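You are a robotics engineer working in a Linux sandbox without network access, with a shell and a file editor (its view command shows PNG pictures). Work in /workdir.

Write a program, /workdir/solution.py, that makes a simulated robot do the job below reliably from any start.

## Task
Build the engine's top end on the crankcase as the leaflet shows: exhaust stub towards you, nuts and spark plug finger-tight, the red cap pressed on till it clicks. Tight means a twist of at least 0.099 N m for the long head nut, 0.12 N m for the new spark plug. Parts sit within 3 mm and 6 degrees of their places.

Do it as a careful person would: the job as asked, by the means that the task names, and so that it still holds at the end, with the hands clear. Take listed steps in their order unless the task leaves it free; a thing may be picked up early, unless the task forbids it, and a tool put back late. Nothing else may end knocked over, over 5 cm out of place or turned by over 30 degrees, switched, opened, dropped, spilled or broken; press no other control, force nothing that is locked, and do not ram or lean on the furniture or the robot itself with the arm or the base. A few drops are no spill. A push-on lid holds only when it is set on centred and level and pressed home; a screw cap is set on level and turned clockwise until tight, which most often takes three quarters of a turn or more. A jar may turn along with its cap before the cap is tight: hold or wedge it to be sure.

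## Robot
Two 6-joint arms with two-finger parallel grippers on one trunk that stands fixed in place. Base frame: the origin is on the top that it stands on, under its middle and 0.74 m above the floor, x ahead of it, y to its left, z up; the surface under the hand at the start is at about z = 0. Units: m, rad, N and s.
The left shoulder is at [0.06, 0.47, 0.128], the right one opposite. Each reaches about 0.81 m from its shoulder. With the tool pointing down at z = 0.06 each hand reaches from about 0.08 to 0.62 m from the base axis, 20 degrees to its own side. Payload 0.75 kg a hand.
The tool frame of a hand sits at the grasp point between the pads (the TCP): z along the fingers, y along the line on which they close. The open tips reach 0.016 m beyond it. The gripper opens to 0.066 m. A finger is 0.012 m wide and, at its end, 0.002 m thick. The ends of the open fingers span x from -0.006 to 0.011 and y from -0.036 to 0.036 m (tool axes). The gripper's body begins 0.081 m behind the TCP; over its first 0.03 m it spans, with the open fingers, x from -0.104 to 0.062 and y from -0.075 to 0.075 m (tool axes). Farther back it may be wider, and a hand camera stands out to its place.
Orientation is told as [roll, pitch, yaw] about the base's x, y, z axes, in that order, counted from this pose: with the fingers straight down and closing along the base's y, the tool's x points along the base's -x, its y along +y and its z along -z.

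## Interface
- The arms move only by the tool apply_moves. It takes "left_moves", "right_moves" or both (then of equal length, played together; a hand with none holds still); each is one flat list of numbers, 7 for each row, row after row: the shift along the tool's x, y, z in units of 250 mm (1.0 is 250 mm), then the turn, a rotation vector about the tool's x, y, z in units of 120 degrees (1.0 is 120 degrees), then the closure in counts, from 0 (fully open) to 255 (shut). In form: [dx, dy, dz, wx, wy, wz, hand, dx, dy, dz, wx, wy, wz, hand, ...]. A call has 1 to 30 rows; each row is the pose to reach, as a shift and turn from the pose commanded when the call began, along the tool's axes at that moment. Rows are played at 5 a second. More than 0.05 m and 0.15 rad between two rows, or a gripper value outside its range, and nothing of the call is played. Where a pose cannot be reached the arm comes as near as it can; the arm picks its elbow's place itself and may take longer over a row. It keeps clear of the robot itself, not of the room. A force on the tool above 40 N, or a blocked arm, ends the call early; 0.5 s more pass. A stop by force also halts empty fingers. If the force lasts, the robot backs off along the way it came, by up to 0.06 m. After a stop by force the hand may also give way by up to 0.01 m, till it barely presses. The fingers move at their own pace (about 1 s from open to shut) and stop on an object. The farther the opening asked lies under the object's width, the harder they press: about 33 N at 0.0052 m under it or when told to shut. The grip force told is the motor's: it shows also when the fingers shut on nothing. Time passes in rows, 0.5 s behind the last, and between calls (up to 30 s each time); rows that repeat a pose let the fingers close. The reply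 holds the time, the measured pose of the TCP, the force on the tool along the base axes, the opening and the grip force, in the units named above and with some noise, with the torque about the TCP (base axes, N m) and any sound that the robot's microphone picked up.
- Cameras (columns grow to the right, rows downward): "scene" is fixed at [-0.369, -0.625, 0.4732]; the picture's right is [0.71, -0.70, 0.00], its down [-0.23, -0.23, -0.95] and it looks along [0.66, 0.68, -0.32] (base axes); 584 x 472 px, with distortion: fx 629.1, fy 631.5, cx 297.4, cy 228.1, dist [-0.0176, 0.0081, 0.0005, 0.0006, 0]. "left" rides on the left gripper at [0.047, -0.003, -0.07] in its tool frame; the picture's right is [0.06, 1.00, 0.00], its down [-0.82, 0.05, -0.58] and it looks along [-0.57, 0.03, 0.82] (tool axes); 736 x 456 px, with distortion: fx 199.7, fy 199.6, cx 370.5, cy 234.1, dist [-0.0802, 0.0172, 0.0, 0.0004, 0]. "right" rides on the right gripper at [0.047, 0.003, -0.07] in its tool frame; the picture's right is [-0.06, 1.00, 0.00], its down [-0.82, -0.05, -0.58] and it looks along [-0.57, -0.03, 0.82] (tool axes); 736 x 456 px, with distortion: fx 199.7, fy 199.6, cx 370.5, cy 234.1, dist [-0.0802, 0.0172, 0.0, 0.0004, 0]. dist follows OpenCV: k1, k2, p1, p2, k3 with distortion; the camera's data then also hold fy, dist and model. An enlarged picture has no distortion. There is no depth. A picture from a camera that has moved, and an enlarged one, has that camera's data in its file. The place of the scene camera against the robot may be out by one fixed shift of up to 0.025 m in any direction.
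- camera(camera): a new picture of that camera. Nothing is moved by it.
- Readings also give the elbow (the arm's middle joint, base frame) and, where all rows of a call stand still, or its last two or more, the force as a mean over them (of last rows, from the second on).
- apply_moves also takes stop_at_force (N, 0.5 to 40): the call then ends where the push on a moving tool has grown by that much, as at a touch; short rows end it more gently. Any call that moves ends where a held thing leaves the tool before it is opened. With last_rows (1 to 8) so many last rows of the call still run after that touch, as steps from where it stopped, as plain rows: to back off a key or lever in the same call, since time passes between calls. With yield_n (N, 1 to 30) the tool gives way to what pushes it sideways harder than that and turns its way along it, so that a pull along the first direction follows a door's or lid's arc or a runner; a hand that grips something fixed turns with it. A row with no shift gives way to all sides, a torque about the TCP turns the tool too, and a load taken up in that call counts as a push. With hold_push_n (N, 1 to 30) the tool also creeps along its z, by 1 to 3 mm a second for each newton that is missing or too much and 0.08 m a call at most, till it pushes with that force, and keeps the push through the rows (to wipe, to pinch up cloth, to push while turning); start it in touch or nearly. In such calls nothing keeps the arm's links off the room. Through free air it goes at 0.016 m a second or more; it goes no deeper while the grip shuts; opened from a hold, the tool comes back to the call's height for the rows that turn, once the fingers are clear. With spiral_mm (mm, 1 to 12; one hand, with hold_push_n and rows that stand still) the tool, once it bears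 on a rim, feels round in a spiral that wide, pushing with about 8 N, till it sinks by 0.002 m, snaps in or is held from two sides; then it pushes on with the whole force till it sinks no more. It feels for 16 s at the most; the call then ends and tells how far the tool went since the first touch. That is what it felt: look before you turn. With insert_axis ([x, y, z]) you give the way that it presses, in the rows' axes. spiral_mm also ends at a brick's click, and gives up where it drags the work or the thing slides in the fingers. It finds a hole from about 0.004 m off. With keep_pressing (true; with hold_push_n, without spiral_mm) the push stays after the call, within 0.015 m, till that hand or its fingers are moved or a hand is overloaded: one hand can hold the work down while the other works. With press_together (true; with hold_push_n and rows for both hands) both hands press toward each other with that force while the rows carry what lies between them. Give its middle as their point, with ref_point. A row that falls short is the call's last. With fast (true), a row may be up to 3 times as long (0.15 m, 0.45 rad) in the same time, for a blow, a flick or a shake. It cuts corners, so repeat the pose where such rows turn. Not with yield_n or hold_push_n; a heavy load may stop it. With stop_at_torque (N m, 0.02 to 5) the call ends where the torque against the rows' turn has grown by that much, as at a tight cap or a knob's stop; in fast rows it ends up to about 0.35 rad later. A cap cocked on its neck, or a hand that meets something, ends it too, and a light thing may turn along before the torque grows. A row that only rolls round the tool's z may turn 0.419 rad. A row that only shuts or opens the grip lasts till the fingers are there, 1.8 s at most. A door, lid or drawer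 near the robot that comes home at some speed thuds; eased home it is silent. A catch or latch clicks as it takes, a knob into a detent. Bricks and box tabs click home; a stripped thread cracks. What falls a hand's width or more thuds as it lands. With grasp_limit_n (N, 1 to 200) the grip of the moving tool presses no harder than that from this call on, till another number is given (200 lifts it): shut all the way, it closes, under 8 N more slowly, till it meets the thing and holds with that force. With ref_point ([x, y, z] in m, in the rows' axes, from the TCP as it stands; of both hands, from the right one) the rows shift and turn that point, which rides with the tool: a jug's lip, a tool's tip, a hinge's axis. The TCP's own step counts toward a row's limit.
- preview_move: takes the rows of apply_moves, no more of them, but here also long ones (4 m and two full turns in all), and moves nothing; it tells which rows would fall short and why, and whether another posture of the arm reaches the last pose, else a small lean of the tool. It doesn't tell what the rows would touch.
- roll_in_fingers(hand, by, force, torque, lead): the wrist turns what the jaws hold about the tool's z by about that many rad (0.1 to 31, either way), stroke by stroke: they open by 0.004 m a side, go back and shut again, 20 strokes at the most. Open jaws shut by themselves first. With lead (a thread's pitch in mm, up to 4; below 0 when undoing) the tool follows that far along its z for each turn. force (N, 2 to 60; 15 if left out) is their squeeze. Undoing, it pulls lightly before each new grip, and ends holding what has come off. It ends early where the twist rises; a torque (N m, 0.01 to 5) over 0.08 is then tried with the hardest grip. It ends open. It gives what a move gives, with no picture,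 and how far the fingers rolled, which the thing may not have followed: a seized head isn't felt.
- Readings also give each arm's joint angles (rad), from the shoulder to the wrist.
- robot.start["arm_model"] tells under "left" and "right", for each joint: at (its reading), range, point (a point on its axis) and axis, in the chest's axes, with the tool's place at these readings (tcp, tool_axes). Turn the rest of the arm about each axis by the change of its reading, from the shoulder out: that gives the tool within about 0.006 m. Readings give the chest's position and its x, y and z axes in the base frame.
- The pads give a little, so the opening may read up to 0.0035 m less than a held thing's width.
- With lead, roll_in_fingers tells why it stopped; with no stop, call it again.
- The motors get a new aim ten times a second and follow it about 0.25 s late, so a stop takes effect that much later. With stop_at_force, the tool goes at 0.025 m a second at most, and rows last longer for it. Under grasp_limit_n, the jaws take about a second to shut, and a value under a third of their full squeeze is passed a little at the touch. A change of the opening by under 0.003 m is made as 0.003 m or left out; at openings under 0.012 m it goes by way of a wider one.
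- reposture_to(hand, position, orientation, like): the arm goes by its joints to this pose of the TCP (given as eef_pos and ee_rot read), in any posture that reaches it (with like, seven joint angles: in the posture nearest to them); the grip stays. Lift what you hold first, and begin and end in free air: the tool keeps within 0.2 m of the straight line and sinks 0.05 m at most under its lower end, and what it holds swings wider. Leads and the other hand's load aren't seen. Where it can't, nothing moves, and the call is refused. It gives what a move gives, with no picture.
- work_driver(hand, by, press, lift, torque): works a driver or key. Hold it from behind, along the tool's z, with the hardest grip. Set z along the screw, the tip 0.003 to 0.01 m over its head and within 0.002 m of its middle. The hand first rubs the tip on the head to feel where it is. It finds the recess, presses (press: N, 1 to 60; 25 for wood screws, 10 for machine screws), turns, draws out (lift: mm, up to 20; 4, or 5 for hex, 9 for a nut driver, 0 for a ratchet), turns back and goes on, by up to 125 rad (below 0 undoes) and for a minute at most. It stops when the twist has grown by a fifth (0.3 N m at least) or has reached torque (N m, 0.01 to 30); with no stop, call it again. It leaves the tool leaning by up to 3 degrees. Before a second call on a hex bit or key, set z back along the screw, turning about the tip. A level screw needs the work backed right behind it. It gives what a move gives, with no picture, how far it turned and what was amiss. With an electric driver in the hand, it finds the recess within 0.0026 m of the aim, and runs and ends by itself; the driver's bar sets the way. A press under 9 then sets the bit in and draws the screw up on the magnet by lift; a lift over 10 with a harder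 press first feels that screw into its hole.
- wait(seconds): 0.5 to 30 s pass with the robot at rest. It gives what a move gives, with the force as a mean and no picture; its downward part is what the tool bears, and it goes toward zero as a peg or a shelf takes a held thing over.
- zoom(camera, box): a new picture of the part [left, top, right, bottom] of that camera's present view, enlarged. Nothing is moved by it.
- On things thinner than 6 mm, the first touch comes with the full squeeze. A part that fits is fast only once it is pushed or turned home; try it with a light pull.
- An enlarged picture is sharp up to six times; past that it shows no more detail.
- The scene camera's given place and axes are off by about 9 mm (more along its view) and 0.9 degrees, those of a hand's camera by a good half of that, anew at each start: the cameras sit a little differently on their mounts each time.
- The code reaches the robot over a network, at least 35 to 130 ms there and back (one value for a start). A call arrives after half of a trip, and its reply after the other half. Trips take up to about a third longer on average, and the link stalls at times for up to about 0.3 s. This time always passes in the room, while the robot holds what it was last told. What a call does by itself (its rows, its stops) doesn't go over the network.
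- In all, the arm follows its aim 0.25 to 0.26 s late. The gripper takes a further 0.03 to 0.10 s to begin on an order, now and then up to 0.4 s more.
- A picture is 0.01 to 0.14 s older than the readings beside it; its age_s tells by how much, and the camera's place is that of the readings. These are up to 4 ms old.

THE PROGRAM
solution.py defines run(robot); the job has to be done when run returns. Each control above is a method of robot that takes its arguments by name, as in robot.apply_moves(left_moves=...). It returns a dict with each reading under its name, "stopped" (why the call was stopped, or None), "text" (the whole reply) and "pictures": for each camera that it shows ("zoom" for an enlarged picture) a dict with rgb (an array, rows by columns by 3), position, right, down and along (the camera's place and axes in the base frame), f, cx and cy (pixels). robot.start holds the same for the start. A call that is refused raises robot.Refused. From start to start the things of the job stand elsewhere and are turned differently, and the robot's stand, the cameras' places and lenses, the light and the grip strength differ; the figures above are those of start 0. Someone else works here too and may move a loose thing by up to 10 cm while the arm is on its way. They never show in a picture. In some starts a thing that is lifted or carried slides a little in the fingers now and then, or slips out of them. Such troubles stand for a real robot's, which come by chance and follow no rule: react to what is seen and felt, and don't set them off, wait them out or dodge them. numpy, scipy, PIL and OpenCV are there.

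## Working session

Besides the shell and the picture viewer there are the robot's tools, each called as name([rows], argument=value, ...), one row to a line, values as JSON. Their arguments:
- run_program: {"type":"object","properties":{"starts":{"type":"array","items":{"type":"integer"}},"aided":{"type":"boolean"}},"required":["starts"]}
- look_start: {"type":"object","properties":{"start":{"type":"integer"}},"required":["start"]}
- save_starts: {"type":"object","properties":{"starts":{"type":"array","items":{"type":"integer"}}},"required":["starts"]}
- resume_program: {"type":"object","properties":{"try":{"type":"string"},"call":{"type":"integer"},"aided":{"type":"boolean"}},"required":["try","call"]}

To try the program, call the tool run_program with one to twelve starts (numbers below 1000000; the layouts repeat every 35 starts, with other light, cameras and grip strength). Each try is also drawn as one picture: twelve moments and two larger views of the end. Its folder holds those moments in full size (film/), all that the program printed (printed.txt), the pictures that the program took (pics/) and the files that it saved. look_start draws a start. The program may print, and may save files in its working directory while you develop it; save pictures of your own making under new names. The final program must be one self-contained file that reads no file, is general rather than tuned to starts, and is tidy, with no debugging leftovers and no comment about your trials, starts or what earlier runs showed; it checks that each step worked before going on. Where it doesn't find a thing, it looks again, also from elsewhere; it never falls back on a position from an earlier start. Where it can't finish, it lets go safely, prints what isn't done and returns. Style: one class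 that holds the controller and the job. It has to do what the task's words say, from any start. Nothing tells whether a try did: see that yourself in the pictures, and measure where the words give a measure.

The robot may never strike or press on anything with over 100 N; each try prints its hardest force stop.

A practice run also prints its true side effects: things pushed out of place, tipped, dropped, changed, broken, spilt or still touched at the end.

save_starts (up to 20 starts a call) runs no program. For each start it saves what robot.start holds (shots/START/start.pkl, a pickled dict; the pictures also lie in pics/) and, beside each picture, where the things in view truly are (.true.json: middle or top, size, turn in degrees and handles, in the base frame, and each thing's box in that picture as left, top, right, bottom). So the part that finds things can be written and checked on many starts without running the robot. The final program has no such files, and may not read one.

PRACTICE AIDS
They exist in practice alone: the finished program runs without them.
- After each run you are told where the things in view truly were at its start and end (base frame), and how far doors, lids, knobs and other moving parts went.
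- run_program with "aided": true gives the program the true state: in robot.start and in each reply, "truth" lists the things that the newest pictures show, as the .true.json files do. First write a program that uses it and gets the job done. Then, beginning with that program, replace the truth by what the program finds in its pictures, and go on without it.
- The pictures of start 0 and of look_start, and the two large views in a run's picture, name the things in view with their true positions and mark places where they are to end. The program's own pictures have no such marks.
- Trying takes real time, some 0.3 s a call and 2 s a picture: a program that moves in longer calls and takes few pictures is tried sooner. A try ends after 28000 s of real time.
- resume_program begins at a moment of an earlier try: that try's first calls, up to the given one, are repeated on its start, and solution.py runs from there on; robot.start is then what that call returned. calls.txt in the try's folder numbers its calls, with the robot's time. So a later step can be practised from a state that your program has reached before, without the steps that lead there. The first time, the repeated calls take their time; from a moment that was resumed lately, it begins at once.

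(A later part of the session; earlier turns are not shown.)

```bash
cd /workdir && cat src/i_job.py
```

```text
    # ---- getting the parts onto the engine ----

    def lookout(self, hand, pose):
        """Joint readings in the free air near a pose from which the engine shows best past the hand and its load."""
        arm, top, options = self.arms[hand], self.top_end(), []
        for aside in [np.zeros(2), *circle(0.04)[::3], *circle(0.07)[::3]]:
            path = self.shaft(hand, shifted(pose, [*aside, 0]), self.opening(hand), arm.grip, strict=False)
            if path:
                view = self.view(hand, path[-1])
                tool = self.true_tool(hand, path[-1])
                view.fingers = fingers_of(tool, arm.width)
                shown = len(self.visible_edges(top, view, [thing(arm.held.kind, tool @ arm.grip.pose)], 4 * MM)[0])
                options.append((min(shown / 200, 1) - 4 * np.linalg.norm(aside) + 2 * min(path[-1][2] - EASY_ELBOW, 0), path[-1]))
        if not options:
            raise Trouble(f"the {hand} arm does not get over the engine")
        return max(options, key=lambda option: option[0])[1]

    def line_up(self, hand, goal, entry):
        """Brings the held part just over where it meets the engine; tells the tool's pose for each height of the part."""
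        arm = self.arms[hand]

        def tool_for(height):
            pose = engine @ frame([*goal[:2, 3], height], goal[:3, :3]) @ inverse(arm.grip.pose)
            return self.within_reach(hand, pose, arm.grip.pose[:3, 3])

        engine = self.engine.pose
        self.attempt(hand, tool_for(entry))
        self.travel(hand, self.lookout(hand, tool_for(entry + 3 * MM)))
        self.look_in_hand(hand)
        engine = self.sight_engine(hand, engine)
        self.descend(hand, tool_for(entry + 5 * MM))
        self.settle(hand, tool_for(entry + 3.5 * MM), arm.grip.pose[:3, 3], sideways=1 * MM, upwards=1.5 * MM, tries=3)
        self.look_in_hand(hand)
        if arm.held.kind not in LARGE:
            engine = self.sight_engine(hand, engine)
        return tool_for

    def lower(self, hand, pose):
        """Lowers the held part by a short way in one step of the joints; tells how far from the pose it stays."""
        foot = self.arms[hand].grip.pose[:3, 3]
        self.step_joints(hand, self.correction(hand, pose, foot, np.array([0.5, 0.5, 1, 12, 12, 12]) * MM)[1], False)
        self.check_hold(hand)
        miss = carry(self.tool(hand), foot) - carry(pose, foot)
        self.note("lowered", (miss * 1e3).round(1), self.reading[hand + "_ft_force"])
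        return miss

    def thread_on(self, hand, tool_for, entry):
        """Gets the held part past a height at which it meets the engine, trying round about where it bears on something."""
        arm = self.arms[hand]
        enough = FITTINGS[arm.held.kind].enough
        for k in range(9):
            aside = np.array([np.cos(2.4 * k), np.sin(2.4 * k), 0]) * 0.9 * MM * np.sqrt(k)
            if k or self.in_hand(hand).pose[2, 3] > entry + 0.01:
                self.glide(hand, shifted(tool_for(entry + 7 * MM), aside))
            if k in (3, 6):
                self.look_in_hand(hand)
            if self.settle(hand, shifted(tool_for(entry + 2.7 * MM), aside), arm.grip.pose[:3, 3]) < 5:
                for depth in enough + np.array([3, 7]) * MM:
                    miss = self.lower(hand, shifted(tool_for(entry - depth), aside))
                    if miss[2] < min(depth - enough, 5.5 * MM) and np.linalg.norm(miss[:2]) < 5 * MM:
                        return
        raise Trouble(f"the {arm.held.kind} does not go on")

    def put_on(self, step):
        """Fetches a step's part and leaves it on the engine; tells the hand, which is still round it."""
        fitting, height = FITTINGS[step.kind], step.seat[2] + step.clear
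        goals = turned_about(self.engine.pose @ frame([*step.seat[:2], height]), fitting.alike)
        hand, goal = self.fetch(step.kind, goals, fitting.tilts, fitting.entries[0] + 3 * MM - height)
        arm = self.arms[hand]
        if step.kind == "plug":
            goal = goal @ frame(axes=about_z(self.joints_for(hand, goal @ inverse(arm.grip.pose))[5] + STROKE - 0.2))
        goal = inverse(self.engine.pose) @ goal
        tool_for = self.line_up(hand, goal, fitting.entries[0])
        for entry in fitting.entries:
            self.thread_on(hand, tool_for, entry)
        self.heard = ""
        if step.kind == "plug":
            self.twist(hand, self.tool(hand), STROKE)
        elif not step.clear:
            for force in (6, 14, 20, 26, 32) if step.kind == "cap" else (4,):
                if not self.has_clicked():
                    self.press(hand, tool_for(height), arm.grip.pose[:3, 3], force)
        elif self.in_hand(hand).pose[2, 3] > height + 3 * MM:
            self.follow(hand, self.line_to(hand, tool_for(height)))
        self.check_hold(hand)
        step.part = self.let_go(hand)
        step.part.fixed = True
        if step.kind in TORQUES:
            step.part.pose = levelled(step.part.pose)
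        else:
            step.part.pose = self.engine.pose @ frame(step.seat, goal[:3, :3])
        return hand

    # ---- pressing parts home ----

    def has_clicked(self):
        return "snap" in self.heard or "click" in self.heard

    def height_over_seat(self, hand, part, engine):
        """How far a part is seen above its seat, given where this arm sees the engine; None where it does not show."""
        seat = engine @ inverse(self.engine.pose) @ part.pose
        seen = thing(part.kind, shifted(seat, 1 * MM * UP))
        self.forget(part)
        picture = self.look_at(hand, seen, freedom([0.7, 0.7, 3], [1, 1, 6 if part.kind in TORQUES else 0.3]), 4 * MM, (0, -5))
        found = seen.support > (0.35 if part.kind in RODS else 0.25) and (part.kind != "washer" or self.has_own_colour(seen, [picture]))
        self.things.append(part)
        self.note("over seat", part.kind, found, round((middle_of(seen) - carry(seat, part.shape.middle))[2] * 1e3, 1))
        return (middle_of(seen) - carry(seat, part.shape.middle))[2] if found else None

    def check_seat(self, hand, step):
        """How far a step's part stands above its seat; the step is undone where two looks do not show it there."""
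        for look in range(2):
            if look or hand is None:
                hand = self.hover_over(middle_of(step.part)[:2] - [0.05, 0])
            height = self.height_over_seat(hand, step.part, self.sight_engine(hand, self.engine.pose))
            if height is not None:
                return height
        self.forget(step.part)
        self.fallen, step.part = step.part, None
        raise Trouble(f"the {step.kind} is not in its place on the engine")

    def pressing_pose(self, part):
        """The arm and the pose with which the fingertips best bear on a part, the point that bears, and the way down to it."""
        opening, top = PRESSINGS[part.kind][0] * MM, part.shape.edges[:, 2].max()
        options = []
        for tilt in (-38,) if part.pose[2, 3] < PISTON_TOP * MM and part.kind == "dowel" else (0, -15, 15, -28, -38, -50):
            tip = np.array([3.5 - 4 * np.sign(tilt), 0, 16]) * MM
            for azimuth in BEARINGS[::6 if part.kind == "barrel" else 1]:
                pose = part.pose @ frame(top * UP, about_z(azimuth) @ about_y(np.radians(tilt)) @ POINT_DOWN) @ frame(-tip)
                options += [(self.strain(hand, shifted(pose, -MM * UP), opening + 5 * MM, [part], 0.012) + abs(tilt) / 30, hand, pose, tip)
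                            for hand in SIDE]
        for cost, hand, pose, tip in sorted(options, key=lambda option: option[0]):
            path = cost < np.inf and self.shaft(hand, shifted(pose, 10 * MM * UP), opening + 10 * MM, skip=[part])
            if path:
                self.note("press home", part.kind, hand, round(cost, 1), round(pose[2, 2], 2))
                return hand, pose, tip, path[::-1]
        raise Trouble(f"no arm gets at the {part.kind} to press it home")

    def press_home(self, part):
        """Presses a part home with the fingertips, harder each time, till it is felt and seen or heard to be there."""
        opening, forces = PRESSINGS[part.kind][0] * MM, PRESSINGS[part.kind][1]
        hand, pose, tip, path = self.pressing_pose(part)
        self.attempt(hand, pose)
        self.set_opening(hand, opening + 10 * MM)
        self.travel(hand, path[0])
        engine = self.sight_engine(hand, self.engine.pose)
        pose = engine @ inverse(self.engine.pose) @ pose
        self.glide(hand, shifted(pose, 12 * MM * UP))
        for force in forces:
            self.settle(hand, shifted(pose, 10 * MM * UP), tip)
            self.set_opening(hand, opening)
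            short = self.press(hand, pose, tip, force)
            self.relax(hand)
            self.set_opening(hand, opening + 10 * MM)
            self.glide(hand, shifted(pose, 12 * MM * UP))
            height = self.height_over_seat(hand, part, engine)
            felt, seen = abs(short) < 2.2 * MM, height is not None and height < 1.8 * MM
            if self.has_clicked() if part.kind == "cap" else (felt and seen or force == forces[-1] and (felt or seen)):
                return self.rise(hand)
        raise Trouble(f"the {part.kind} does not go home")

    # ---- screwing ----

    def twist(self, hand, pose, roll):
        """Turns the wrist to a roll while bearing down lightly at a pose; tells whether a rising torque stopped it."""
        aim = self.aim_for(hand, self.joints_for(hand, shifted(pose, -1.5 * MM * UP)), 0)
        aim[5] = roll
        stopped = self.play(hand, self.rows_along(hand, [aim]), stop_at_torque=0.1)
        self.note("twist", round(roll - self.told_joints(hand)[5], 2), round(self.opening(hand) * 1e3, 1),
                  (step_between(pose, self.tool(hand))[:3] * 1e3).round(1), self.reading[hand + "_wrist_torque"][2], self.told_joints(hand)[[2, 4]].round(2))
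        return bool(stopped) or abs(self.reading[hand + "_wrist_torque"][2]) > 0.15

    def see_hexagon(self, hand, part):
        """Sees between the open fingers how high a nut or plug stands on its thread and how it is turned."""
        picture = self.close_up(hand, carry(part.pose, part.shape.points), 6 * MM)
        rivals = [thing(part.kind, shifted(pose, rise * MM * UP)) for rise in (0, -2.5, 2.5) for pose in turned_about(part.pose, 24)[:4]]
        for k, rival in enumerate(rivals):
            rival.support = self.fit(rival, [picture], freedom([1, 1, 1.5], [0, 0, 6]), 3 * MM, self.near(part, picture)) - 0.02 * (k > 0)
        best = max(rivals, key=lambda rival: rival.support)
        self.note("hexagon", round(best.support, 2), rivals.index(best) if best is rivals[0] else "*", (carry(inverse(self.engine.pose), best.pose[:3, 3]) * 1e3).round(1),
                  round(step_between(part.pose, best.pose)[5], 2))
        self.show(picture, [best])
        if best.support > 0.3:
            part.pose = best.pose
        return best.support > 0.3

    def take_hold(self, hand, step, ahead, roll):
        """Closes the fingers on two flats of a part on its thread, with the wrist at a roll or just past it; tells the pose."""
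        part = step.part
        station, depth, _ = HEXAGONS[part.kind]
        height = max(part.pose[2, 3] - 1 * MM * (1 + 2 * (part.kind == "nut")), self.engine.pose[2, 3] + step.seat[2] + 2 * MM * (part.kind == "nut"))
        level = frame([*part.pose[:2, 3], height + (station + depth) * MM], part.pose[:3, :3])
        poses = [pose @ frame(axes=POINT_DOWN) @ frame([-ahead, 0, 0]) for pose in turned_about(level, 6)]
        pose = min(poses, key=lambda pose: (self.joints_for(hand, pose)[5] - roll) % (2 * np.pi))
        pose = self.within_reach(hand, pose, [0, 0, depth * MM])
        self.anchor(hand, self.aim_for(hand, self.joints_for(hand, pose), 0))
        self.settle(hand, pose, [0, 0, depth * MM], sideways=0.6 * MM, tries=5)
        self.set_opening(hand, 0)
        return pose

    def open_round(self, hand, part):
        self.relax(hand)
        self.set_opening(hand, (HEXAGONS[part.kind][2] + 10) * MM)

    def stroke(self, hand, step, way=1):
        """Turns a part on its thread as far as the wrist goes; tells whether it came up against something."""
        pose = self.take_hold(hand, step, 0.0, -STROKE - 0.1 if way > 0 else STROKE - 1)
        grip = inverse(self.tool(hand)) @ step.part.pose
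        stopped = self.twist(hand, pose, way * STROKE)
        step.part.pose = frame(step.part.pose[:3, 3] - way * 0.8 * MM * UP * (not stopped), levelled(self.tool(hand) @ grip)[:3, :3])
        self.open_round(hand, step.part)
        return stopped

    def tighten(self, hand, step):
        """Turns a part on in small steps till the wrist feels its torque beyond the joint's own friction; tells whether it did."""
        middle = frame([3 * MM, 0, 0])
        pose = self.take_hold(hand, step, middle[0, 3], min(self.told_joints(hand)[5], 1.2) - 0.5)
        torques, tight = [], False
        for angle in np.arange(0.04, 0.8, 0.04):
            goal = pose @ middle @ frame(axes=about_z(angle)) @ inverse(middle)
            self.play(hand, [self.aim_for(hand, self.joints_for(hand, goal), 0)] * 3)
            torques.append(self.reading[hand + "_wrist_torque"][2])
            tight = len(torques) > 2 and np.mean(torques[-3:]) > TORQUES[step.kind] + WRIST_FRICTION + 0.04 - 0.08 * angle
            if tight:
                break
        self.note("tighten", tight, torques, round(self.opening(hand) * 1e3, 1), self.heard)
        self.open_round(hand, step.part)
        return tight

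    def screw_down(self, hand, step):
        """Turns a nut or plug that sits on its thread down to its seat and tight."""
        part = step.part
        if hand is None:
            option = self.plan(part, [part.pose], FITTINGS[part.kind].tilts)
            if option is None:
                raise Trouble(f"no arm gets at the {part.kind} to turn it")
            hand = option.hand
            self.set_opening(hand, option.grasp.opening)
            self.descend(hand, shifted(part.pose @ option.grasp.pose, 2 * MM * UP))
        resisting, unseen = False, 0
        for count in range(18):
            unseen = 0 if self.see_hexagon(hand, part) else unseen + 1
            if unseen == 2:
                self.rise(hand)
                self.check_seat(hand, step)
                raise Trouble(f"the {part.kind} does not show between the fingers")
            if resisting or count > 10:
                if self.tighten(hand, step):
                    self.see_hexagon(hand, part)
                    if part.pose[2, 3] - self.engine.pose[2, 3] - step.seat[2] < 3.2 * MM:
                        return self.rise(hand)
                    self.stroke(hand, step, -1)
                self.see_hexagon(hand, part)
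            resisting = self.stroke(hand, step)
        raise Trouble(f"the {part.kind} does not get tight")

    # ---- the job ----

    def make_fast(self, hand, step):
        """Sees to it that a part on the engine is home; the hand is the one still round it, or None."""
        if step.kind in TORQUES:
            return self.screw_down(hand, step)
        if hand is not None:
            self.rise(hand)
        if step.kind == "dowel" and hand is not None:
            return self.press_home(step.part)
        height = self.check_seat(hand, step)
        if step.kind == "head gasket" and height > 2.5 * MM:
            step.part.pose, step.part.fixed, step.part = shifted(step.part.pose, height * UP), False, None
            raise Trouble("the head gasket hangs on a dowel")
        if not self.has_clicked() if step.kind == "cap" else step.kind in PRESSINGS and height > 1.8 * MM:
            self.press_home(step.part)

    def follow_up_slip(self, step):
        """Sees whether a part that slipped has come to lie in its place; otherwise everything is looked over anew."""
        part, self.slipped = self.slipped, None
        seats = turned_about(self.engine.pose @ frame(step.seat), FITTINGS[step.kind].alike)
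        seat = min(seats, key=lambda seat: np.linalg.norm(step_between(seat, part.pose)[3:]))
        if part.kind == step.kind and np.linalg.norm((part.pose - seat)[:2, 3]) < 0.012:
            step.part = thing(step.kind, shifted(seat, 5 * MM * UP * (step.kind in TORQUES)), fixed=True)
            self.things.append(step.part)
        else:
            self.fallen = part
            self.take_stock()

    def recover(self):
        """Gets both hands empty and into free air."""
        for hand, arm in self.arms.items():
            self.relax(hand)
            if not self.holds(hand):
                if arm.held is not None:
                    self.slipped = self.in_hand(hand)
                arm.held = arm.grip = None
                if arm.closure == 255:
                    self.set_opening(hand, self.opening(hand) + 10 * MM)
            self.rise(hand)
        for hand, arm in self.arms.items():
            if arm.held is not None:
                self.put_back(hand)

    def persist(self, action, *arguments):
        """Tries an action up to eight times, clearing the hands between tries."""
        self.failed = []
        for attempt in range(8):
            try:
                self.trying = []
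                if attempt:
                    self.recover()
                return action(*arguments)
            except (Trouble, self.robot.Refused) as trouble:
                self.note("TROUBLE", trouble)
                self.failed += self.trying
                if attempt == 7:
                    raise

    def get_ready(self):
        """Calibrates the arms and finds everything."""
        survey = self.survey()
        self.calibrate(survey)
        self.find_fixtures(survey)
        for hand in SIDE:
            self.relax(hand)
        close = self.inspect_bench()
        self.adjust_errors(survey + close, *self.match_patches(survey + close, 5), 0.0016)
        self.find_fixtures(survey + close)
        self.take_stock(close)

    def do_step(self, step):
        if self.slipped is not None:
            self.follow_up_slip(step)
        if step.kind == "barrel" and step.part is None and self.fallen is None:
            self.clear_corners()
        self.make_fast(self.put_on(step) if step.part is None else None, step)

    def withdraw(self):
        self.recover()
        for hand in SIDE:
            self.park(hand)

    def build(self):
        """Does the leaflet's steps in their order, and ends with the hands clear."""
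        steps = [Record(kind=kind, seat=np.array(seat) * MM, clear=clear * MM, part=None) for kind, seat, clear in STEPS]
        try:
            self.persist(self.get_ready)
            while steps:
                self.note("==== STEP", len(STEPS) - len(steps), steps[0].kind)
                self.persist(self.do_step, steps[0])
                steps.pop(0)
        except (Trouble, self.robot.Refused) as trouble:
            print(f"Stopped: {trouble}. Not done: {', '.join(step.kind for step in steps)}.")
        try:
            self.persist(self.withdraw)
        except (Trouble, self.robot.Refused) as trouble:
            print(f"The hands could not be drawn back: {trouble}.")


def run(robot):
    EngineBuilder(robot).build()
```

```bash
cd /workdir && cat src/g_move.py; cat full.py dev.py res.py lg.sh tr.py
```

```text
    # ---- keeping clear of things ----

    def reach(self, hand, pose):
        """The joint readings for a pose, or None where the arm cannot take it."""
        q = self.joints_for(hand, pose)
        return q if (q > JOINT_LOW).all() and (q < JOINT_HIGH).all() else None

    def reach_leaning(self, hand, pose, most=0.7, elbow=0.0):
        """The joint readings for a pose, with the tool leaning towards the shoulder till the elbow is bent that far."""
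        axis = unit(np.cross(UP, shoulder_of(hand) - pose[:3, 3]))
        for angle in np.arange(0, most, 0.012):
            q = self.reach(hand, frame(pose[:3, 3], turn(axis * angle) @ pose[:3, :3]))
            if q is not None and q[2] >= elbow:
                return q
        return None

    def within_reach(self, hand, pose, point):
        """The pose, leaned a little about a point of its frame where the arm would else be all but straight."""
        pivot = carry(pose, point)
        axis = unit(np.cross(UP, shoulder_of(hand) - pivot))
        for angle in np.arange(0, 0.056, 0.005):
            leaned = frame(pivot, turn(axis * angle)) @ frame(-pivot) @ pose
            if self.joints_for(hand, leaned)[2] > JOINT_LOW[2] + 0.1:
                break
        return leaned

    def gaps(self, hand, q, opening, load=None, skip=(), floor=0.0):
        """How near the arm and its load (a thing in the tool's frame) come to a floor, the wall and each thing close by."""
        tool = self.true_tool(hand, q)
        _, elbow, wrist = linkage(hand, q + self.arms[hand].errors[:6])
        finger = FINGER_BALLS + [0, opening / 2, 0, 0]
        balls = np.r_[finger, finger * [1, -1, 1, 1], BODY_BALLS]
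        if load is not None:
            balls = np.r_[balls, np.pad(carry(load.pose, load.shape.points), ((0, 0), (0, 1)))]
        points = np.r_[carry(tool, balls[:, :3]), np.linspace(wrist, elbow, 7)]
        radii = np.r_[balls[:, 3], np.full(7, 0.045)]
        gaps = [(points[:, 2] - radii).min() - floor, self.wall - (points[:, 0] + radii).max()]
        for item in self.things:
            if not any(item is other for other in skip):
                near = np.linalg.norm(points - middle_of(item), axis=1) - radii < item.shape.radius + 0.03
                if near.any():
                    gaps.append((distance_to(item, points[near]) - radii[near]).min())
        return np.array(gaps)

    def opening(self, hand):
        return self.reading[hand + "_opening"]

    def shaft(self, hand, pose, opening, load=None, skip=(), strict=True):
        """Joint readings from a pose straight up into free air, or None; if strict, also where the hand would run into something."""
        path, least = [], 0.0
        for rise in np.arange(0, 0.25, 8 * MM):
            elbow = min(EASY_ELBOW, path[-1][2] - 0.01) if rise > 0.01 else 0.0
            path.append(self.reach_leaning(hand, shifted(pose, rise * UP), elbow=elbow))
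            if path[-1] is None:
                return None
            if strict:
                gap = self.gaps(hand, path[-1], opening, skip=skip).min()
                least = least if rise else min(gap - 0.3 * MM, 0)
                if gap < max(least, -BRUSH):
                    return None
            if self.gaps(hand, path[-1], opening, load, floor=TRAVEL_FLOOR).min() > TRAVEL_GAP + 2 * MM:
                return path
        return None

    def free_air_over(self, hand, pose):
        path = self.shaft(hand, pose, self.opening(hand), self.arms[hand].grip, strict=False)
        if path is None:
            raise Trouble(f"the {hand} arm has no way up from a place")
        return path

    def route(self, hand, start, goal):
        """Corners of a way between two joint readings that keeps clear of everything."""
        def gap(q):
            return self.gaps(hand, q, self.opening(hand), self.arms[hand].grip, floor=TRAVEL_FLOOR).min()

        room = min(TRAVEL_GAP, gap(start) - 2 * MM, gap(goal) - 2 * MM)

        def clear(a, b, ample):
            count = int(np.abs(b - a) @ [0.6, 0.6, 0.45, 0.25, 0.25, 0.12] / 0.012) + 2
            shares = np.linspace(0, 1, count)[np.argsort(np.arange(count) * 0.618 % 1)]
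            return all(gap(a + (b - a) * share) >= min(ample, room + 0.1 * ample * count * min(share, 1 - share)) for share in shares)

        def ways_up(q):
            higher = [self.reach_leaning(hand, shifted(self.true_tool(hand, q), rise * UP), elbow=EASY_ELBOW) for rise in (0.04, 0.1, 0.16)]
            higher = [above for above in higher if above is not None] + [np.array([q[0], -0.35, 1.75, 0, 1.6, q[5]])]
            return [higher[:count] for count in range(len(higher) + 1)] + [higher[-1:]]

        ups, downs = ways_up(start), ways_up(goal)
        ways = [[*ups[a], *downs[b][::-1]] for a, b in sorted(np.ndindex(len(ups), len(downs)), key=sum)]
        detours = np.clip((start + goal) / 2 + self.dice.normal(0, [0.3, 0.25, 0.3, 0.3, 0.3, 1.2], (150, 6)),
                          JOINT_LOW + 0.1, JOINT_HIGH - 0.1)
        ends = np.array([tool_at(hand, q)[:3, 3] for q in (start, goal)])
        detours = sorted(detours, key=lambda via: np.linalg.norm(ends - tool_at(hand, via)[:3, 3], axis=1).sum())[:110]
        detours = [[*ups[k % 2], via, *downs[k % 2][::-1]] for k, via in enumerate(detours)]
        for ample, choice in ((2, ways), (1, ways), (1, detours), (0.5, ways), (0.5, detours)):
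            for way in choice:
                if all(clear(*leg, ample * TRAVEL_GAP) for leg in zip([start, *way], [*way, goal])):
                    return [*way, goal]
        raise Trouble(f"no clear way for the {hand} arm")

    # ---- moving precisely with joints that stick ----

    def aim_for(self, hand, q, heading):
        """Where joints that move by their heading's sign have to be aimed for friction to leave them at q."""
        outreach = np.linalg.norm((linkage(hand, q)[2] - shoulder_of(hand))[:2])
        band = JOINT_BAND + JOINT_BAND_BY_OUTREACH * outreach + self.arms[hand].lag
        return q + band.mean(0) + heading * (band[1] - band[0]) / 2

    def learn_lag(self, hand, goal, heading):
        miss = goal - self.told_joints(hand)
        arm = self.arms[hand]
        arm.lag = np.clip(arm.lag + miss * np.abs(heading) * (0.4 + 0.2 * np.array([-heading, heading])), -0.016, 0.016)

    def follow(self, hand, path, pace=1.0, **options):
        """Takes the joints through a path of readings; tells why they were stopped, or None."""
        last, heading = self.told_joints(hand), np.zeros(6)
        aims = []
        for q in path:
            moves = np.abs(q - last) > 1.5 * MM
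            heading, last = np.where(moves, np.sign(q - last), heading), np.where(moves, q, last)
            aims.append(self.aim_for(hand, q, heading))
        return self.play(hand, self.rows_along(hand, aims, pace), **options)

    def move(self, hand, path):
        """Follows a path to its end. Friction in a stretched arm can read as a push, so such an arm may go on after a stop."""
        for _ in range(4):
            corners = np.array([self.told_joints(hand), *path])
            stopped = self.follow(hand, path)
            if not stopped:
                return
            self.relax(hand)
            self.check_hold(hand)
            if self.told_joints(hand)[2] > EASY_ELBOW + 0.1:
                break
            away = np.linalg.norm(corners - self.told_joints(hand), axis=1)
            path = path[np.argmin(away[:-1] + away[1:] - np.linalg.norm(np.diff(corners, axis=0), axis=1)):]
        raise Trouble(f"the {hand} arm was stopped on its way")

    def travel(self, hand, goal):
        """Takes an arm through free air, with the other one out of its way."""
        self.park(OTHER[hand])
        self.move(hand, self.route(hand, self.told_joints(hand), goal))

    def park(self, hand):
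        if np.linalg.norm(self.tool(hand)[:3, 3] - self.park_pose(hand)[:3, 3]) > 0.05:
            self.move(hand, self.route(hand, self.told_joints(hand), self.reach(hand, self.park_pose(hand))))

    def rise(self, hand):
        within = np.clip(self.told_joints(hand), JOINT_LOW + 0.02, JOINT_HIGH - 0.02)
        self.move(hand, self.free_air_over(hand, self.true_tool(hand, within)))

    def descend(self, hand, pose):
        """Travels to the free air over a pose and comes straight down to it."""
        path = self.free_air_over(hand, pose)
        self.travel(hand, path[-1])
        if len(path) > 1:
            self.move(hand, path[-2::-1])

    def correction(self, hand, pose, point, tolerance):
        """What is amiss with the tool's pose, in tolerances, and the joints' change that mends it with the fewest big joints."""
        q, at = self.told_joints(hand), frame(point)
        now = self.tool(hand) @ at
        miss = step_between(now, pose @ at) / tolerance
        slopes = np.array([step_between(now, self.true_tool(hand, q + d) @ at) / tolerance for d in 1e-4 * np.eye(6)]).T / 1e-4
        for joints in ([3, 4, 5], [0, 3, 4, 5], [0, 2, 3, 4, 5], [0, 1, 2, 3, 4, 5]):
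            change = np.zeros(6)
            part = slopes[:, joints]
            change[joints] = np.linalg.solve(part.T @ part + 400 * np.eye(len(joints)), part.T @ miss)
            if np.linalg.norm(slopes @ change - miss) < 0.8:
                break
        return miss, np.clip(q + change, JOINT_LOW, JOINT_HIGH) - q

    def step_joints(self, hand, change, learn=True):
        heading = np.sign(change) * (np.abs(change) > 1.0 * MM)
        goal = self.told_joints(hand) + change
        self.anchor(hand, self.aim_for(hand, goal, heading))
        if learn:
            self.learn_lag(hand, goal, heading)

    def relax(self, hand):
        """Aims the joints where they stand, so that the tool presses no more."""
        self.step_joints(hand, np.zeros(6))

    def settle(self, hand, pose, point=(0, 0, 0), sideways=0.5 * MM, upwards=1.0 * MM, tilt=0.012, tries=8):
        """Brings the tool to a pose, minding most where a point of its frame lies; tells what is amiss, in tolerances."""
        tolerance = np.array([sideways, sideways, upwards, tilt, tilt, tilt])
        for attempt in range(tries + 1):
            miss, change = self.correction(hand, pose, point, tolerance)
            if np.linalg.norm(miss) < 1.2 + 0.08 * attempt or attempt == tries:
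                self.note("  settled", attempt, (miss * tolerance * 1e3).round(1))
                return np.linalg.norm(miss)
            if np.abs(change).max() > 0.08:
                self.glide(hand, pose)
            else:
                self.step_joints(hand, change)

    def line_to(self, hand, pose):
        """Joint readings that take the tool straight to a pose."""
        now = self.tool(hand)
        step = step_between(now, pose)
        count = int(np.linalg.norm(step[:3]) / (6 * MM)) + 1
        path = [self.reach_leaning(hand, nudged(now, step * (k + 1) / count)) for k in range(count)]
        if any(q is None for q in path):
            raise Trouble(f"a place is out of the {hand} arm's reach")
        return path

    def glide(self, hand, pose):
        self.move(hand, self.line_to(hand, pose))

    def press(self, hand, pose, point, force):
        """Moves the tool to a pose and bears down there with a point of its frame; tells how far above the pose that stays."""
        path = self.line_to(hand, pose)
        heights = [carry(self.true_tool(hand, path[-1] + d), point)[2] for d in 1e-4 * np.eye(7, 6)]
        give = force * (heights[-1] - np.array(heights[:6])) / 1e-4 / JOINT_STIFFNESS
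        self.follow(hand, path + [path[-1] + give * share for share in np.linspace(0, 1, 2 + int(force / 5))[1:]] + [path[-1] + give])
        miss = carry(self.tool(hand), point) - carry(pose, point)
        self.note("  pressed", force, (miss * 1e3).round(1), self.reading[hand + "_ft_force"], self.heard)
        return miss[2]

    def set_opening(self, hand, opening, **options):
        arm = self.arms[hand]
        closure = float(np.clip(255 * (1 - opening / FULL_OPENING), 0, 255))
        if closure != arm.closure:
            arm.closure = closure
            self.order(self.robot.apply_moves, **{hand + "_moves": [0.0] * 6 + [closure]}, **options)

from dev import *
import resource
class Full(Dev):
    LIMIT=12000
    def get_ready(s):
        super().get_ready();s.checkpoint('ready')
    def do_step(s,step):
        s.nstep=getattr(s,'nstep',0)+1;s.step=step
        s.note('TRY',step.kind,'t',s.reading['t'],'real',round(time.time()-s.t0),'cpu',round(time.process_time()))
        s.checkpoint('t%d'%s.nstep)
        if time.time()-s.t0>s.LIMIT: raise RuntimeError('time')
        super().do_step(step)
def whole(robot):
    b=Full(robot)
    try: b.build()
    except Exception: b.note(traceback.format_exc());print('CRASH')
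    b.robot.camera(camera='scene');b.note('END t',b.reading['t'],'real',round(time.time()-b.t0),'cpu',round(time.process_time()),'rss',resource.getrusage(0).ru_maxrss//1024);b.done()
"""dev harness: logs calls/pictures, saves state for resume"""
import os; os.environ.setdefault('OMP_NUM_THREADS','1'); os.environ.setdefault('OPENBLAS_NUM_THREADS','1')
import pickle,time,copy,glob,traceback,numpy as np,cv2
cv2.setNumThreads(1)
from core import *
np.set_printoptions(precision=4,suppress=True,linewidth=200,legacy='1.25')
class Tap:
    def __init__(s,robot,base=0): s.r=robot;s.start=robot.start;s.Refused=robot.Refused;s.calls=[];s.n=base;s.f=open('calls_full.txt','w')
    def __getattr__(s,name):
        fn=getattr(s.r,name)
        def call(**k):
            s.n+=1;r=fn(**k)
            s.calls.append(dict(name=name,n=s.n,args=k,reply={x:y for x,y in r.items() if x!='pictures'}))
            extra=[l for l in r['text'].split('\n') if not l.startswith(('left_','right_','chest','t:','left joints','right joints'))]
            if name not in('camera','zoom'): print(s.n,name,{x:y for x,y in k.items() if not x.endswith('_moves')},r.get('t'),extra,file=s.f,flush=True)
            return r
        return call
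class Dev(EngineBuilder):
    def __init__(s,robot,state=None):
        s.logf=open('log.txt','w');s.t0=time.time();s.npic=0;s.tag='';os.makedirs('p',exist_ok=True)
        tap=Tap(robot)
        if state:
            d=pickle.load(open(state,'rb'));tap.n=d.pop('n');s.__dict__.update(d);s.robot=tap
            if 't' in robot.start: s.reading=robot.start
            if not hasattr(s,'things'):
                s.things=[thing("mast", frame())] + [thing("arm base", frame(shoulder_of(hand) * [1, 1, 0])) for hand in SIDE]
                for a in s.arms.values(): a.grip=None;a.lag=np.zeros((2,6))
            for t in s.things+[x for a in s.arms.values() for x in (a.held,a.grip) if x is not None]:
                if t.kind in SHAPES: t.shape=SHAPES[t.kind]
            s.resumed=True
        else: super().__init__(tap)
    def note(s,*a): print('[%d p%d]'%(s.robot.n,s.npic),*a,file=s.logf,flush=True)
    def picture(s,hand,box=None):
        p=super().picture(hand,box);s.npic+=1;p.id=s.npic;p.tag=s.tag;p.call=s.robot.n;p.tool=s.tool(hand);p.toldtool=s.told_pose(hand)
        m=copy.copy(p);m.rgb=None;pickle.dump(m,open('p/%04d.pkl'%s.npic,'wb'));return p
    def show(s,p,items):
        os.makedirs('o',exist_ok=True);cv2.imwrite('o/%04d.jpg'%p.id,label(overlay(s,p,items,[o for o in s.near(items[0],p) if not(o.fixed and items[0].kind=='studs')]),'%d %s'%(p.id,items[0].kind))[...,::-1])
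    def checkpoint(s,name):
        d={k:v for k,v in s.__dict__.items() if k not in('robot','logf','t0','npic','tag')};d['n']=s.robot.n
        d['reading']={k:v for k,v in s.reading.items() if k!='pictures'}
        pickle.dump(d,open('state_%s.pkl'%name,'wb'));s.note('CHECKPOINT',name,'call',s.robot.n)
    def done(s): pickle.dump(s.robot.calls,open('calls.pkl','wb'));s.note('done')
def pics(run,ids=None):
    """logged pictures of a run, by id"""
    F=sorted([f for f in glob.glob(f'/workdir/runs/{run}/pics/*.png')],key=lambda f:int(f.split('/')[-1].split('_')[0]))
    M=sorted(glob.glob(f'/workdir/runs/{run}/p/*.pkl'));F=[f for f in F if '/000_' not in f and 'scene' not in f];F=F[max(0,len(F)-len(M)):];out={}
    for i,(f,m) in enumerate(zip(F,M),1):
        if ids is None or i in ids:
            p=pickle.load(open(m,'rb'));p.rgb=cv2.imread(f)[...,::-1].copy();p.file=f;out[i]=p
    return out
class Off(EngineBuilder):
    """offline object from a checkpoint"""
    def __init__(s,run,name):
        s.__dict__.update(pickle.load(open(f'/workdir/runs/{run}/state_{name}.pkl','rb')))
    def note(s,*a): print(*a)
def grid(ims,cols,out,scale=1):
    h=max(i.shape[0] for i in ims);w=max(i.shape[1] for i in ims);M=np.zeros((h*((len(ims)+cols-1)//cols),w*cols,3),'u1')
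    for k,i in enumerate(ims): M[k//cols*h:k//cols*h+i.shape[0],k%cols*w:k%cols*w+i.shape[1]]=i if i.ndim==3 else i[...,None]
    if scale!=1: M=cv2.resize(M,None,fx=scale,fy=scale,interpolation=cv2.INTER_AREA if scale<1 else cv2.INTER_CUBIC)
    cv2.imwrite(out,M[...,::-1])
def label(im,t):
    im=im.copy();cv2.putText(im,str(t),(4,18),0,.6,(0,0,0),3);cv2.putText(im,str(t),(4,18),0,.6,(255,255,0),1);return im
def view_pose(b,hand,eye,target,down=0.0):
    """tool pose with the camera at eye, target along tool z (tilted by down)"""
    eye=np.array(eye,float);z=unit(np.array(target)-eye);best=None;q0=b.told_joints(hand)
    for r in np.radians(np.arange(0,360,10)):
        x=unit(np.cross([0.01,1,0.02],z));R=np.c_[x,np.cross(z,x),z]@about_z(r)@about_y(down)
        T=frame(eye-R@b.arms[hand].mount[:3,3],R);q=joints_at(hand,T)
        bad=np.linalg.norm(tool_at(hand,q)[:3,3]-T[:3,3])*1000+100*np.maximum(0,np.maximum(q-JOINT_HIGH,JOINT_LOW-q)).sum()
        low=min(carry(T,[[-.104,.04,-.09],[-.104,-.04,-.09],[.062,0,-.09],[0,.075,-.09],[0,-.075,-.09],[0,0,.016]])[:,2])
        c=bad+.05*abs(q[5])+50*max(0,.05-low)
        if best is None or c<best[0]: best=(c,T)
    return best
def ray(p,uv):
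    d=np.array([(uv[0]-p.cx)/p.fx,(uv[1]-p.cy)/p.fy,1.])
    if p.dist is not None: d[:2]=cv2.undistortPoints(np.array([[uv]],float),np.array([[p.fx,0,p.cx],[0,p.fy,p.cy],[0,0,1]]),np.array(p.dist,float))[0,0]
    return p.pose[:3,3],unit(p.pose[:3,:3]@d)
def tri(obs):
    A=0;B=0;R=[ray(p,uv) for p,uv in obs]
    for o,d in R: M=np.eye(3)-np.outer(d,d);A=A+M;B=B+M@o
    X=np.linalg.solve(A,B);return X,np.array([1e3*np.linalg.norm(np.cross(X-o,d)) for o,d in R]).round(2)
def rect(p,T,half,ppm=6,step=10):
    """picture warped on the xy plane of T; half in mm (x right, y up), grid every step mm"""
    hx,hy=(half,half) if np.isscalar(half) else half
    x,y=np.meshgrid(np.arange(-hx*ppm,hx*ppm+1)/ppm,np.arange(hy*ppm,-hy*ppm-1,-1)/ppm)
    im=sample(p.rgb,project(p,carry(T,np.stack([x,y,0*x],-1)*MM)));o=im.copy()
    for v in range(-(hx//step)*step,hx+1,step): cv2.line(o,(int((v+hx)*ppm),0),(int((v+hx)*ppm),9999),(0,255,255) if v else (255,0,255),1);cv2.putText(im,str(v),(int((v+hx)*ppm)+1,10),0,.35,(255,255,0),1)
    for v in range(-(hy//step)*step,hy+1,step): cv2.line(o,(0,int((hy-v)*ppm)),(9999,int((hy-v)*ppm)),(0,255,255) if v else (255,0,255),1);cv2.putText(im,str(v),(0,int((hy-v)*ppm)-1),0,.35,(255,255,0),1)
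    return cv2.addWeighted(im,.65,o,.35,0)
def surveyed(run):
    b=Off(run,'calib');S=list(pics(run,range(1,31)).values())
    for p,T in zip(S,pickle.load(open(f'/workdir/runs/{run}/poses.pkl','rb'))):
        p.pose=T;p.fingers=fingers_of(b.true_tool(p.hand,p.joints),.066)
    return b,S
def overlay(b,p,items,others=(),zoom=1,crop=None):
    im=cv2.resize(p.rgb,None,fx=zoom,fy=zoom,interpolation=cv2.INTER_CUBIC);U=[]
    for it in items:
        uv=(project(p,b.visible_edges(it,p,[o for o in others if o is not it],.001)[0])+.5)*zoom-.5;U.append(uv)
        for u in uv: cv2.circle(im,tuple((u*16).round().astype(int)),22,(255,0,255),-1,cv2.LINE_AA,4)
    U=np.concatenate(U)
    if crop and len(U):
        c=(U.min(0)+U.max(0))/2;h=max(np.ptp(U,axis=0).max()*.65,20);k=crop/2/h
        im=cv2.warpAffine(im,np.array([[k,0,crop/2-k*c[0]],[0,k,crop/2-k*c[1]]]),(crop,crop),flags=cv2.INTER_LINEAR)
    return im

def sheet(run,ids,cols=3,scale=.6,out='/workdir/v/a.png'):
    P=pics(run,ids);ims=[]
    for i in ids:
        f=f'/workdir/runs/{run}/o/%04d.jpg'%i
        if os.path.exists(f): ims.append(cv2.imread(f)[...,::-1])
        elif i in P: ims.append(label(P[i].rgb,i))
    grid(ims,cols,out,scale)
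def inspected(s):
    run=f'021_start{s}';b=Off(run,'calib');P=list(pics(run,range(31,60)).values());T,b.arms,b.things=pickle.load(open(f'/workdir/v/adj{s}.pkl','rb'))
    for p,t in zip(P,T): p.pose=t;p.fingers=fingers_of(b.true_tool(p.hand,p.joints),.066)
    for t in b.things: t.shape=SHAPES[t.kind]
    b.engine=b.things[-1];return b,P
from full import *
def resume(robot,state,order,check=()):
    """order: step indices to do; check: steps whose part is believed to be on"""
    b=Full(robot,state);b.wall=[carry(t.pose,t.shape.points)[:,0].max()-.02 for t in b.things if t.kind=='leaflet'][0]
    b.note('resumed',[(h,(b.told_joints(h)-joints_at(h,b.arms[h].aim)).round(3)) for h in SIDE])
    try:
        for h in SIDE: b.relax(h)
        for k in order:
            kind,seat,clear=STEPS[k];step=Record(kind=kind,seat=np.array(seat)*MM,clear=clear*MM,part=None)
            if k in check: step.part=min((t for t in b.things if t.fixed and t.kind==kind),key=lambda t:np.linalg.norm(t.pose[:3,3]-carry(b.engine.pose,step.seat)))
            b.note('==== STEP',k,kind);b.persist(b.do_step,step)
    except Exception: b.note(traceback.format_exc());print('CRASH')
    b.robot.camera(camera='scene');b.note('END t',b.reading['t']);b.done()
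#!/bin/bash
# lg.sh RUN FROMSTEP [TOSTEP] [exclude regex]
awk -v a="$2" -v b="${3:-99}" '/==== STEP/{for(i=1;i<=NF;i++) if($i=="STEP") k=$(i+1)} k!="" && k>=a && k<=b' /workdir/runs/$1/log.txt | grep -vE "found|CHECKPOINT|${4:-settled}" | sed -E 's/ +/ /g; s/\[ /[/g; s/ \]/]/g' | cut -c1-${W:-150}
"""tr.py RUN word c0 c1 : truth of things whose name has word, over calls (only changes)"""
import pickle,sys,numpy as np
run,word,c0,c1=sys.argv[1],sys.argv[2],int(sys.argv[3]),int(sys.argv[4]);last=[]
for c in pickle.load(open(f'/workdir/runs/{run}/calls.pkl','rb')):
    if c0<=c['n']<=c1:
        T=[(*t['centre'],*[t[k] for k in t if k.startswith('t') and np.isscalar(t[k])]) for t in c['reply'].get('truth',[]) if word in t['name']]
        new=[t for t in T if t not in last];last+=new
        if new: print(c['n'],c['name'],c['reply'].get('t'),new)
```

```bash
cd /workdir && for s in 153 168 171 164 166 150 156 142 143 149; do echo "== $s"; grep -E "examine washer|closed|TROUBLE|==== STEP (8|9|10|11|12) " runs/034_start$s/log.txt | awk '/==== STEP 8/{p=1} /==== STEP 12/{p=0} p' | head -14 | cut -c1-150; done
```

```text
== 153
[561 p155] ==== STEP 8 washer
[564 p156] examine washer [0.79, 0.92, 0.92] True [ 0.3352 -0.2419  0.0106]
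[576 p159] closed 0.0122 [-1.4 -0.8 -1.8 -1.2 -5.7  2.1]
[596 p165] ==== STEP 9 washer
[599 p166] examine washer [0.78, 0.93, 0.93] True [ 0.3214 -0.1552  0.0106]
[617 p169] closed 0.0125 [-0.3  0.2 -2.1 -1.6 -0.5  0. ]
[641 p177] TROUBLE the washer is not in its place on the engine
[647 p178] examine washer [0.77, 0.84, 0.84] True [ 0.3407 -0.2849  0.0106]
[662 p181] closed 0.0125 [-0.5  1.2 -2.3 -0.1 -2.4 -2.3]
[685 p187] ==== STEP 10 washer
[688 p188] examine washer [0.74, 0.91, 0.91] True [ 0.3283 -0.1986  0.0106]
[700 p191] closed 0.0122 [-1.   0.1 -1.9 -1.9 -0.8  0.4]
[724 p199] TROUBLE the washer is not in its place on the engine
[781 p223] examine washer [0.76, 0.78, 0.78] True [ 0.2269 -0.2231  0.0015]
== 168
[529 p153] ==== STEP 8 washer
[533 p154] examine washer [0.71, 0.84, 0.84] True [ 0.2613 -0.198   0.0105]
[543 p157] closed 0.0138 [ 0.2 -0.  -2.2  1.7 -2.7  4.1]
[636 p163] TROUBLE the washer does not go on
[644 p164] TROUBLE the right arm was stopped on its way
[652 p165] TROUBLE the right arm was stopped on its way
[660 p166] TROUBLE the right arm was stopped on its way
[668 p167] TROUBLE the right arm was stopped on its way
[685 p169] examine washer [0.72, 0.72, 0.72] True [ 0.2568 -0.1933  0.0105]
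[700 p172] closed 0.0138 [-0.1 -0.3 -1.3 -6.3  3.   0.6]
[769 p181] TROUBLE the washer is not in its place on the engine
[777 p182] examine washer [0.04, 0.04, 0.04] True [ 0.2618 -0.1502  0.0105]
[829 p206] examine washer [0.71, 0.87, 0.87] True [ 0.2703 -0.1326  0.0105]
[843 p209] closed 0.0125 [ 0.4 -0.3 -2.4 -1.1  0.7 -4.8]
== 171
[453 p124] ==== STEP 8 washer
[457 p125] examine washer [0.62, 0.67, 0.67] True [ 0.3256 -0.2539  0.0105]
[468 p128] closed 0.0138 [-0.9  0.3 -2.2 -0.6 -1.1 -0. ]
[488 p134] ==== STEP 9 washer
[491 p135] examine washer [0.68, 0.69, 0.69] True [ 0.3242 -0.2953  0.0106]
[506 p138] closed 0.0127 [-0.3 -1.  -2.3  1.8 -3.5  0.6]
[528 p146] TROUBLE the washer is not in its place on the engine
[534 p147] examine washer [0.62, 0.69, 0.69] True [ 0.3208 -0.2092  0.0104]
[548 p150] closed 0.0124 [ 0.9  1.1 -2.  -4.   7.1 -1.9]
[568 p156] ==== STEP 10 washer
[571 p157] examine washer [0.56, 0.74, 0.74] True [ 0.3204 -0.1651  0.0104]
[582 p160] closed 0.0137 [-0.4  0.2 -1.2  2.9 -2.1 -5.3]
[607 p168] TROUBLE the washer is not in its place on the engine
[665 p192] examine washer [0.8, 0.81, 0.81] True [0.3029 0.1049 0.0015]
== 164
[700 p161] ==== STEP 8 washer
[703 p162] examine washer [0.72, 0.87, 0.87] True [ 0.3087 -0.2481  0.0105]
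[716 p165] closed 0.0135 [-0.6  0.7 -1.7 -3.5 -1.  -8. ]
[738 p173] TROUBLE the washer is not in its place on the engine
[744 p174] examine washer [0.74, 0.91, 0.91] True [ 0.3092 -0.2924  0.0105]
[753 p177] closed 0.0131 [ 1.   0.4 -2.  -1.6  5.4 -5.5]
[777 p185] TROUBLE the washer is not in its place on the engine
[783 p186] examine washer [0.74, 0.91, 0.91] True [ 0.3099 -0.1615  0.0105]
[795 p189] closed 0.0125 [-0.8 -0.  -1.9  0.7 -1.5 -7.1]
[817 p197] TROUBLE the washer is not in its place on the engine
[823 p198] examine washer [0.76, 0.9, 0.9] True [ 0.3095 -0.2047  0.0105]
[834 p201] closed 0.0135 [-0.7  0.  -2.5 -0.8 -2.3  1.5]
[861 p209] TROUBLE the washer is not in its place on the engine
[918 p233] examine washer [0.84, 0.84, 0.84] True [0.2789 0.1169 0.0015]
== 166
[478 p139] ==== STEP 8 washer
[481 p140] examine washer [0.67, 0.85, 0.85] True [ 0.3094 -0.0486  0.0105]
[497 p143] closed 0.0125 [-0.  -0.3 -2.  -2.9 -0.8  2. ]
[517 p151] TROUBLE the washer is not in its place on the engine
[524 p152] examine washer [0.62, 0.9, 0.9] True [ 0.3074 -0.0915  0.0106]
[535 p155] closed 0.0125 [ 0.9  1.  -1.8 -0.1  2.7  2.1]
[547 p157] examine washer [0.84, 0.84, 0.84] True [ 0.1788 -0.0605  0.0015]
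[553 p159] TROUBLE the washer is no longer where it was
[560 p160] examine washer [0.04, 0.04, 0.04] True [ 0.1794 -0.0612  0.0015]
[602 p179] examine washer [0.77, 0.81, 0.81] True [0.1961 0.0248 0.0015]
[612 p182] closed 0.0141 [ 0.2  0.7 -0.7 -6.4  3.2 -1.3]
[630 p188] ==== STEP 9 washer
[633 p189] examine washer [0.72, 0.83, 0.83] True [0.3074 0.0401 0.0106]
[644 p192] closed 0.0138 [ 0.2  0.9 -3.  -2.4  1.7  0.8]
== 150
[541 p152] ==== STEP 8 washer
[544 p153] examine washer [0.65, 0.65, 0.65] True [ 0.3041 -0.2012  0.0203]
[557 p156] closed 0.0148 [-0.2 -0.4 -0.3  2.1  4.5 -2.7]
[598 p163] ==== STEP 9 washer
[601 p164] examine washer [0.61, 0.73, 0.73] True [ 0.3017 -0.1137  0.0104]
[614 p167] closed 0.0124 [-1.7 -0.1 -2.4  0.7 -3.   5.8]
[637 p175] TROUBLE the washer is not in its place on the engine
[643 p176] examine washer [0.57, 0.55, 0.57] True [ 0.3028 -0.1576  0.0205]
[655 p179] closed 0.0144 [ 0.1 -0.3  0.2  3.4  0.7  1.5]
[676 p185] ==== STEP 10 washer
[679 p186] examine washer [0.67, 0.86, 0.86] True [ 0.3006 -0.2451  0.0106]
[691 p189] closed 0.0132 [-1.5  0.2 -2.9 -0.8 -4.1 -1.1]
[702 p191] examine washer [0.16, 0.16, 0.81] True [ 0.1381 -0.1252  0.0015]
[712 p194] closed 0.014 [-0.   0.3 -1.1  0.3 -2.1  0.2]
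== 156
[538 p154] ==== STEP 8 washer
[541 p155] examine washer [0.64, 0.76, 0.76] True [ 0.3096 -0.1969  0.0105]
[553 p158] closed 0.0137 [-0.2  0.9 -2.  -3.   2.  -0. ]
[564 p160] examine washer [0.18, 0.18, 0.86] True [ 0.1142 -0.0632  0.0015]
[577 p163] closed 0.0148 [-0.4 -0.5 -0.4 -2.5 -1.4 -0.7]
[593 p169] ==== STEP 9 washer
[596 p170] examine washer [0.59, 0.65, 0.65] True [ 0.3111 -0.1528  0.0105]
[607 p173] closed 0.0136 [-1.1  0.6 -2.   1.2 -2.1 -0.7]
[618 p175] examine washer [0.11, 0.11, 0.85] True [ 0.117  -0.0598  0.0015]
[635 p178] closed 0.014 [-0.7 -0.2 -0.5  0.9 -1.6  2.6]
[651 p184] ==== STEP 10 washer
[654 p185] examine washer [0.62, 0.64, 0.64] True [ 0.3113 -0.1081  0.0104]
[667 p188] closed 0.0125 [-0.2  0.2 -1.8  2.   0.1  0.5]
[679 p190] examine washer [0.84, 0.84, 0.84] True [ 0.1168 -0.061   0.0015]
== 142
[464 p128] ==== STEP 8 washer
[468 p129] examine washer [0.7, 0.76, 0.76] True [ 0.3621 -0.2573  0.0108]
[479 p132] closed 0.0127 [-1.  -1.4 -2.8  3.2 -0.5 -1.8]
[501 p140] TROUBLE the washer is not in its place on the engine
[507 p141] examine washer [0.78, 0.18, 0.78] True [ 0.3656 -0.3008  0.0202]
[517 p144] closed 0.0141 [ 0.5 -0.2  0.4 -4.4  5.   2. ]
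[534 p150] ==== STEP 9 washer
[537 p151] examine washer [0.18, 0.07, 0.66] True [ 0.3407 -0.1724  0.0207]
[550 p154] closed 0.0143 [ 0.5 -0.7  1.1  0.8 -2.1 -3.2]
[568 p160] ==== STEP 10 washer
[571 p161] examine washer [0.16, 0.15, 0.81] True [ 0.3492 -0.2151  0.0105]
[584 p164] closed 0.0138 [-0.9  0.4 -2.3  2.1 -4.4 -1.1]
[625 p172] ==== STEP 11 washer
[666 p191] examine washer [0.22, 0.23, 0.23] True [ 0.2714 -0.1018  0.0095]
== 143
[481 p132] ==== STEP 8 washer
[484 p133] examine washer [0.7, 0.85, 0.85] True [ 0.3116 -0.1074  0.0106]
[495 p136] closed 0.0126 [-0.3 -0.7 -1.9  1.7  0.9  1.1]
[506 p138] examine washer [0.18, 0.18, 0.92] True [ 0.1156 -0.0565  0.0015]
[519 p141] closed 0.0146 [ 0.4  0.1 -0.4 -6.4  3.1 -0.5]
[539 p147] ==== STEP 9 washer
[542 p148] examine washer [0.68, 0.81, 0.81] True [ 0.3138 -0.241   0.0107]
[551 p151] closed 0.0136 [-0.6  0.  -1.5  0.8  1.5  1.6]
[567 p157] ==== STEP 10 washer
[570 p158] examine washer [0.72, 0.8, 0.8] True [ 0.3124 -0.1969  0.0107]
[581 p161] closed 0.0138 [-1.5 -0.8 -2.1  0.4 -0.6 -0.4]
[593 p163] examine washer [0.91, 0.91, 0.91] True [ 0.1173 -0.0587  0.0015]
[604 p166] closed 0.0143 [-0.3  0.6 -0.3 -2.4 -0.4  0.2]
[623 p172] ==== STEP 11 washer
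== 149
[542 p136] ==== STEP 8 washer
[546 p137] examine washer [0.65, 0.79, 0.79] True [ 0.3091 -0.29    0.0106]
[557 p140] closed 0.0139 [-0.3  0.6 -2.9 -1.8 -1.2 -4.2]
[585 p148] TROUBLE the washer is not in its place on the engine
[593 p149] examine washer [0.65, 0.82, 0.82] True [ 0.3087 -0.1574  0.0105]
[608 p152] closed 0.0126 [-0.2 -0.2 -2.4  2.  -0.5 -2.2]
[630 p160] TROUBLE the washer is not in its place on the engine
[638 p161] examine washer [0.2, 0.75, 0.75] True [ 0.3113 -0.2011  0.0106]
[648 p164] closed 0.0126 [-0.4  0.3 -2.4  1.5  0.6 -3.6]
[669 p172] TROUBLE the washer is not in its place on the engine
[677 p173] examine washer [0.69, 0.75, 0.75] True [ 0.3111 -0.243   0.0105]
[687 p176] closed 0.0139 [-0.1 -0.5 -2.5  0.9 -3.2  1.2]
[707 p184] TROUBLE the washer is not in its place on the engine
[764 p208] examine washer [0.86, 0.86, 0.86] True [0.3849 0.1701 0.0015]
```

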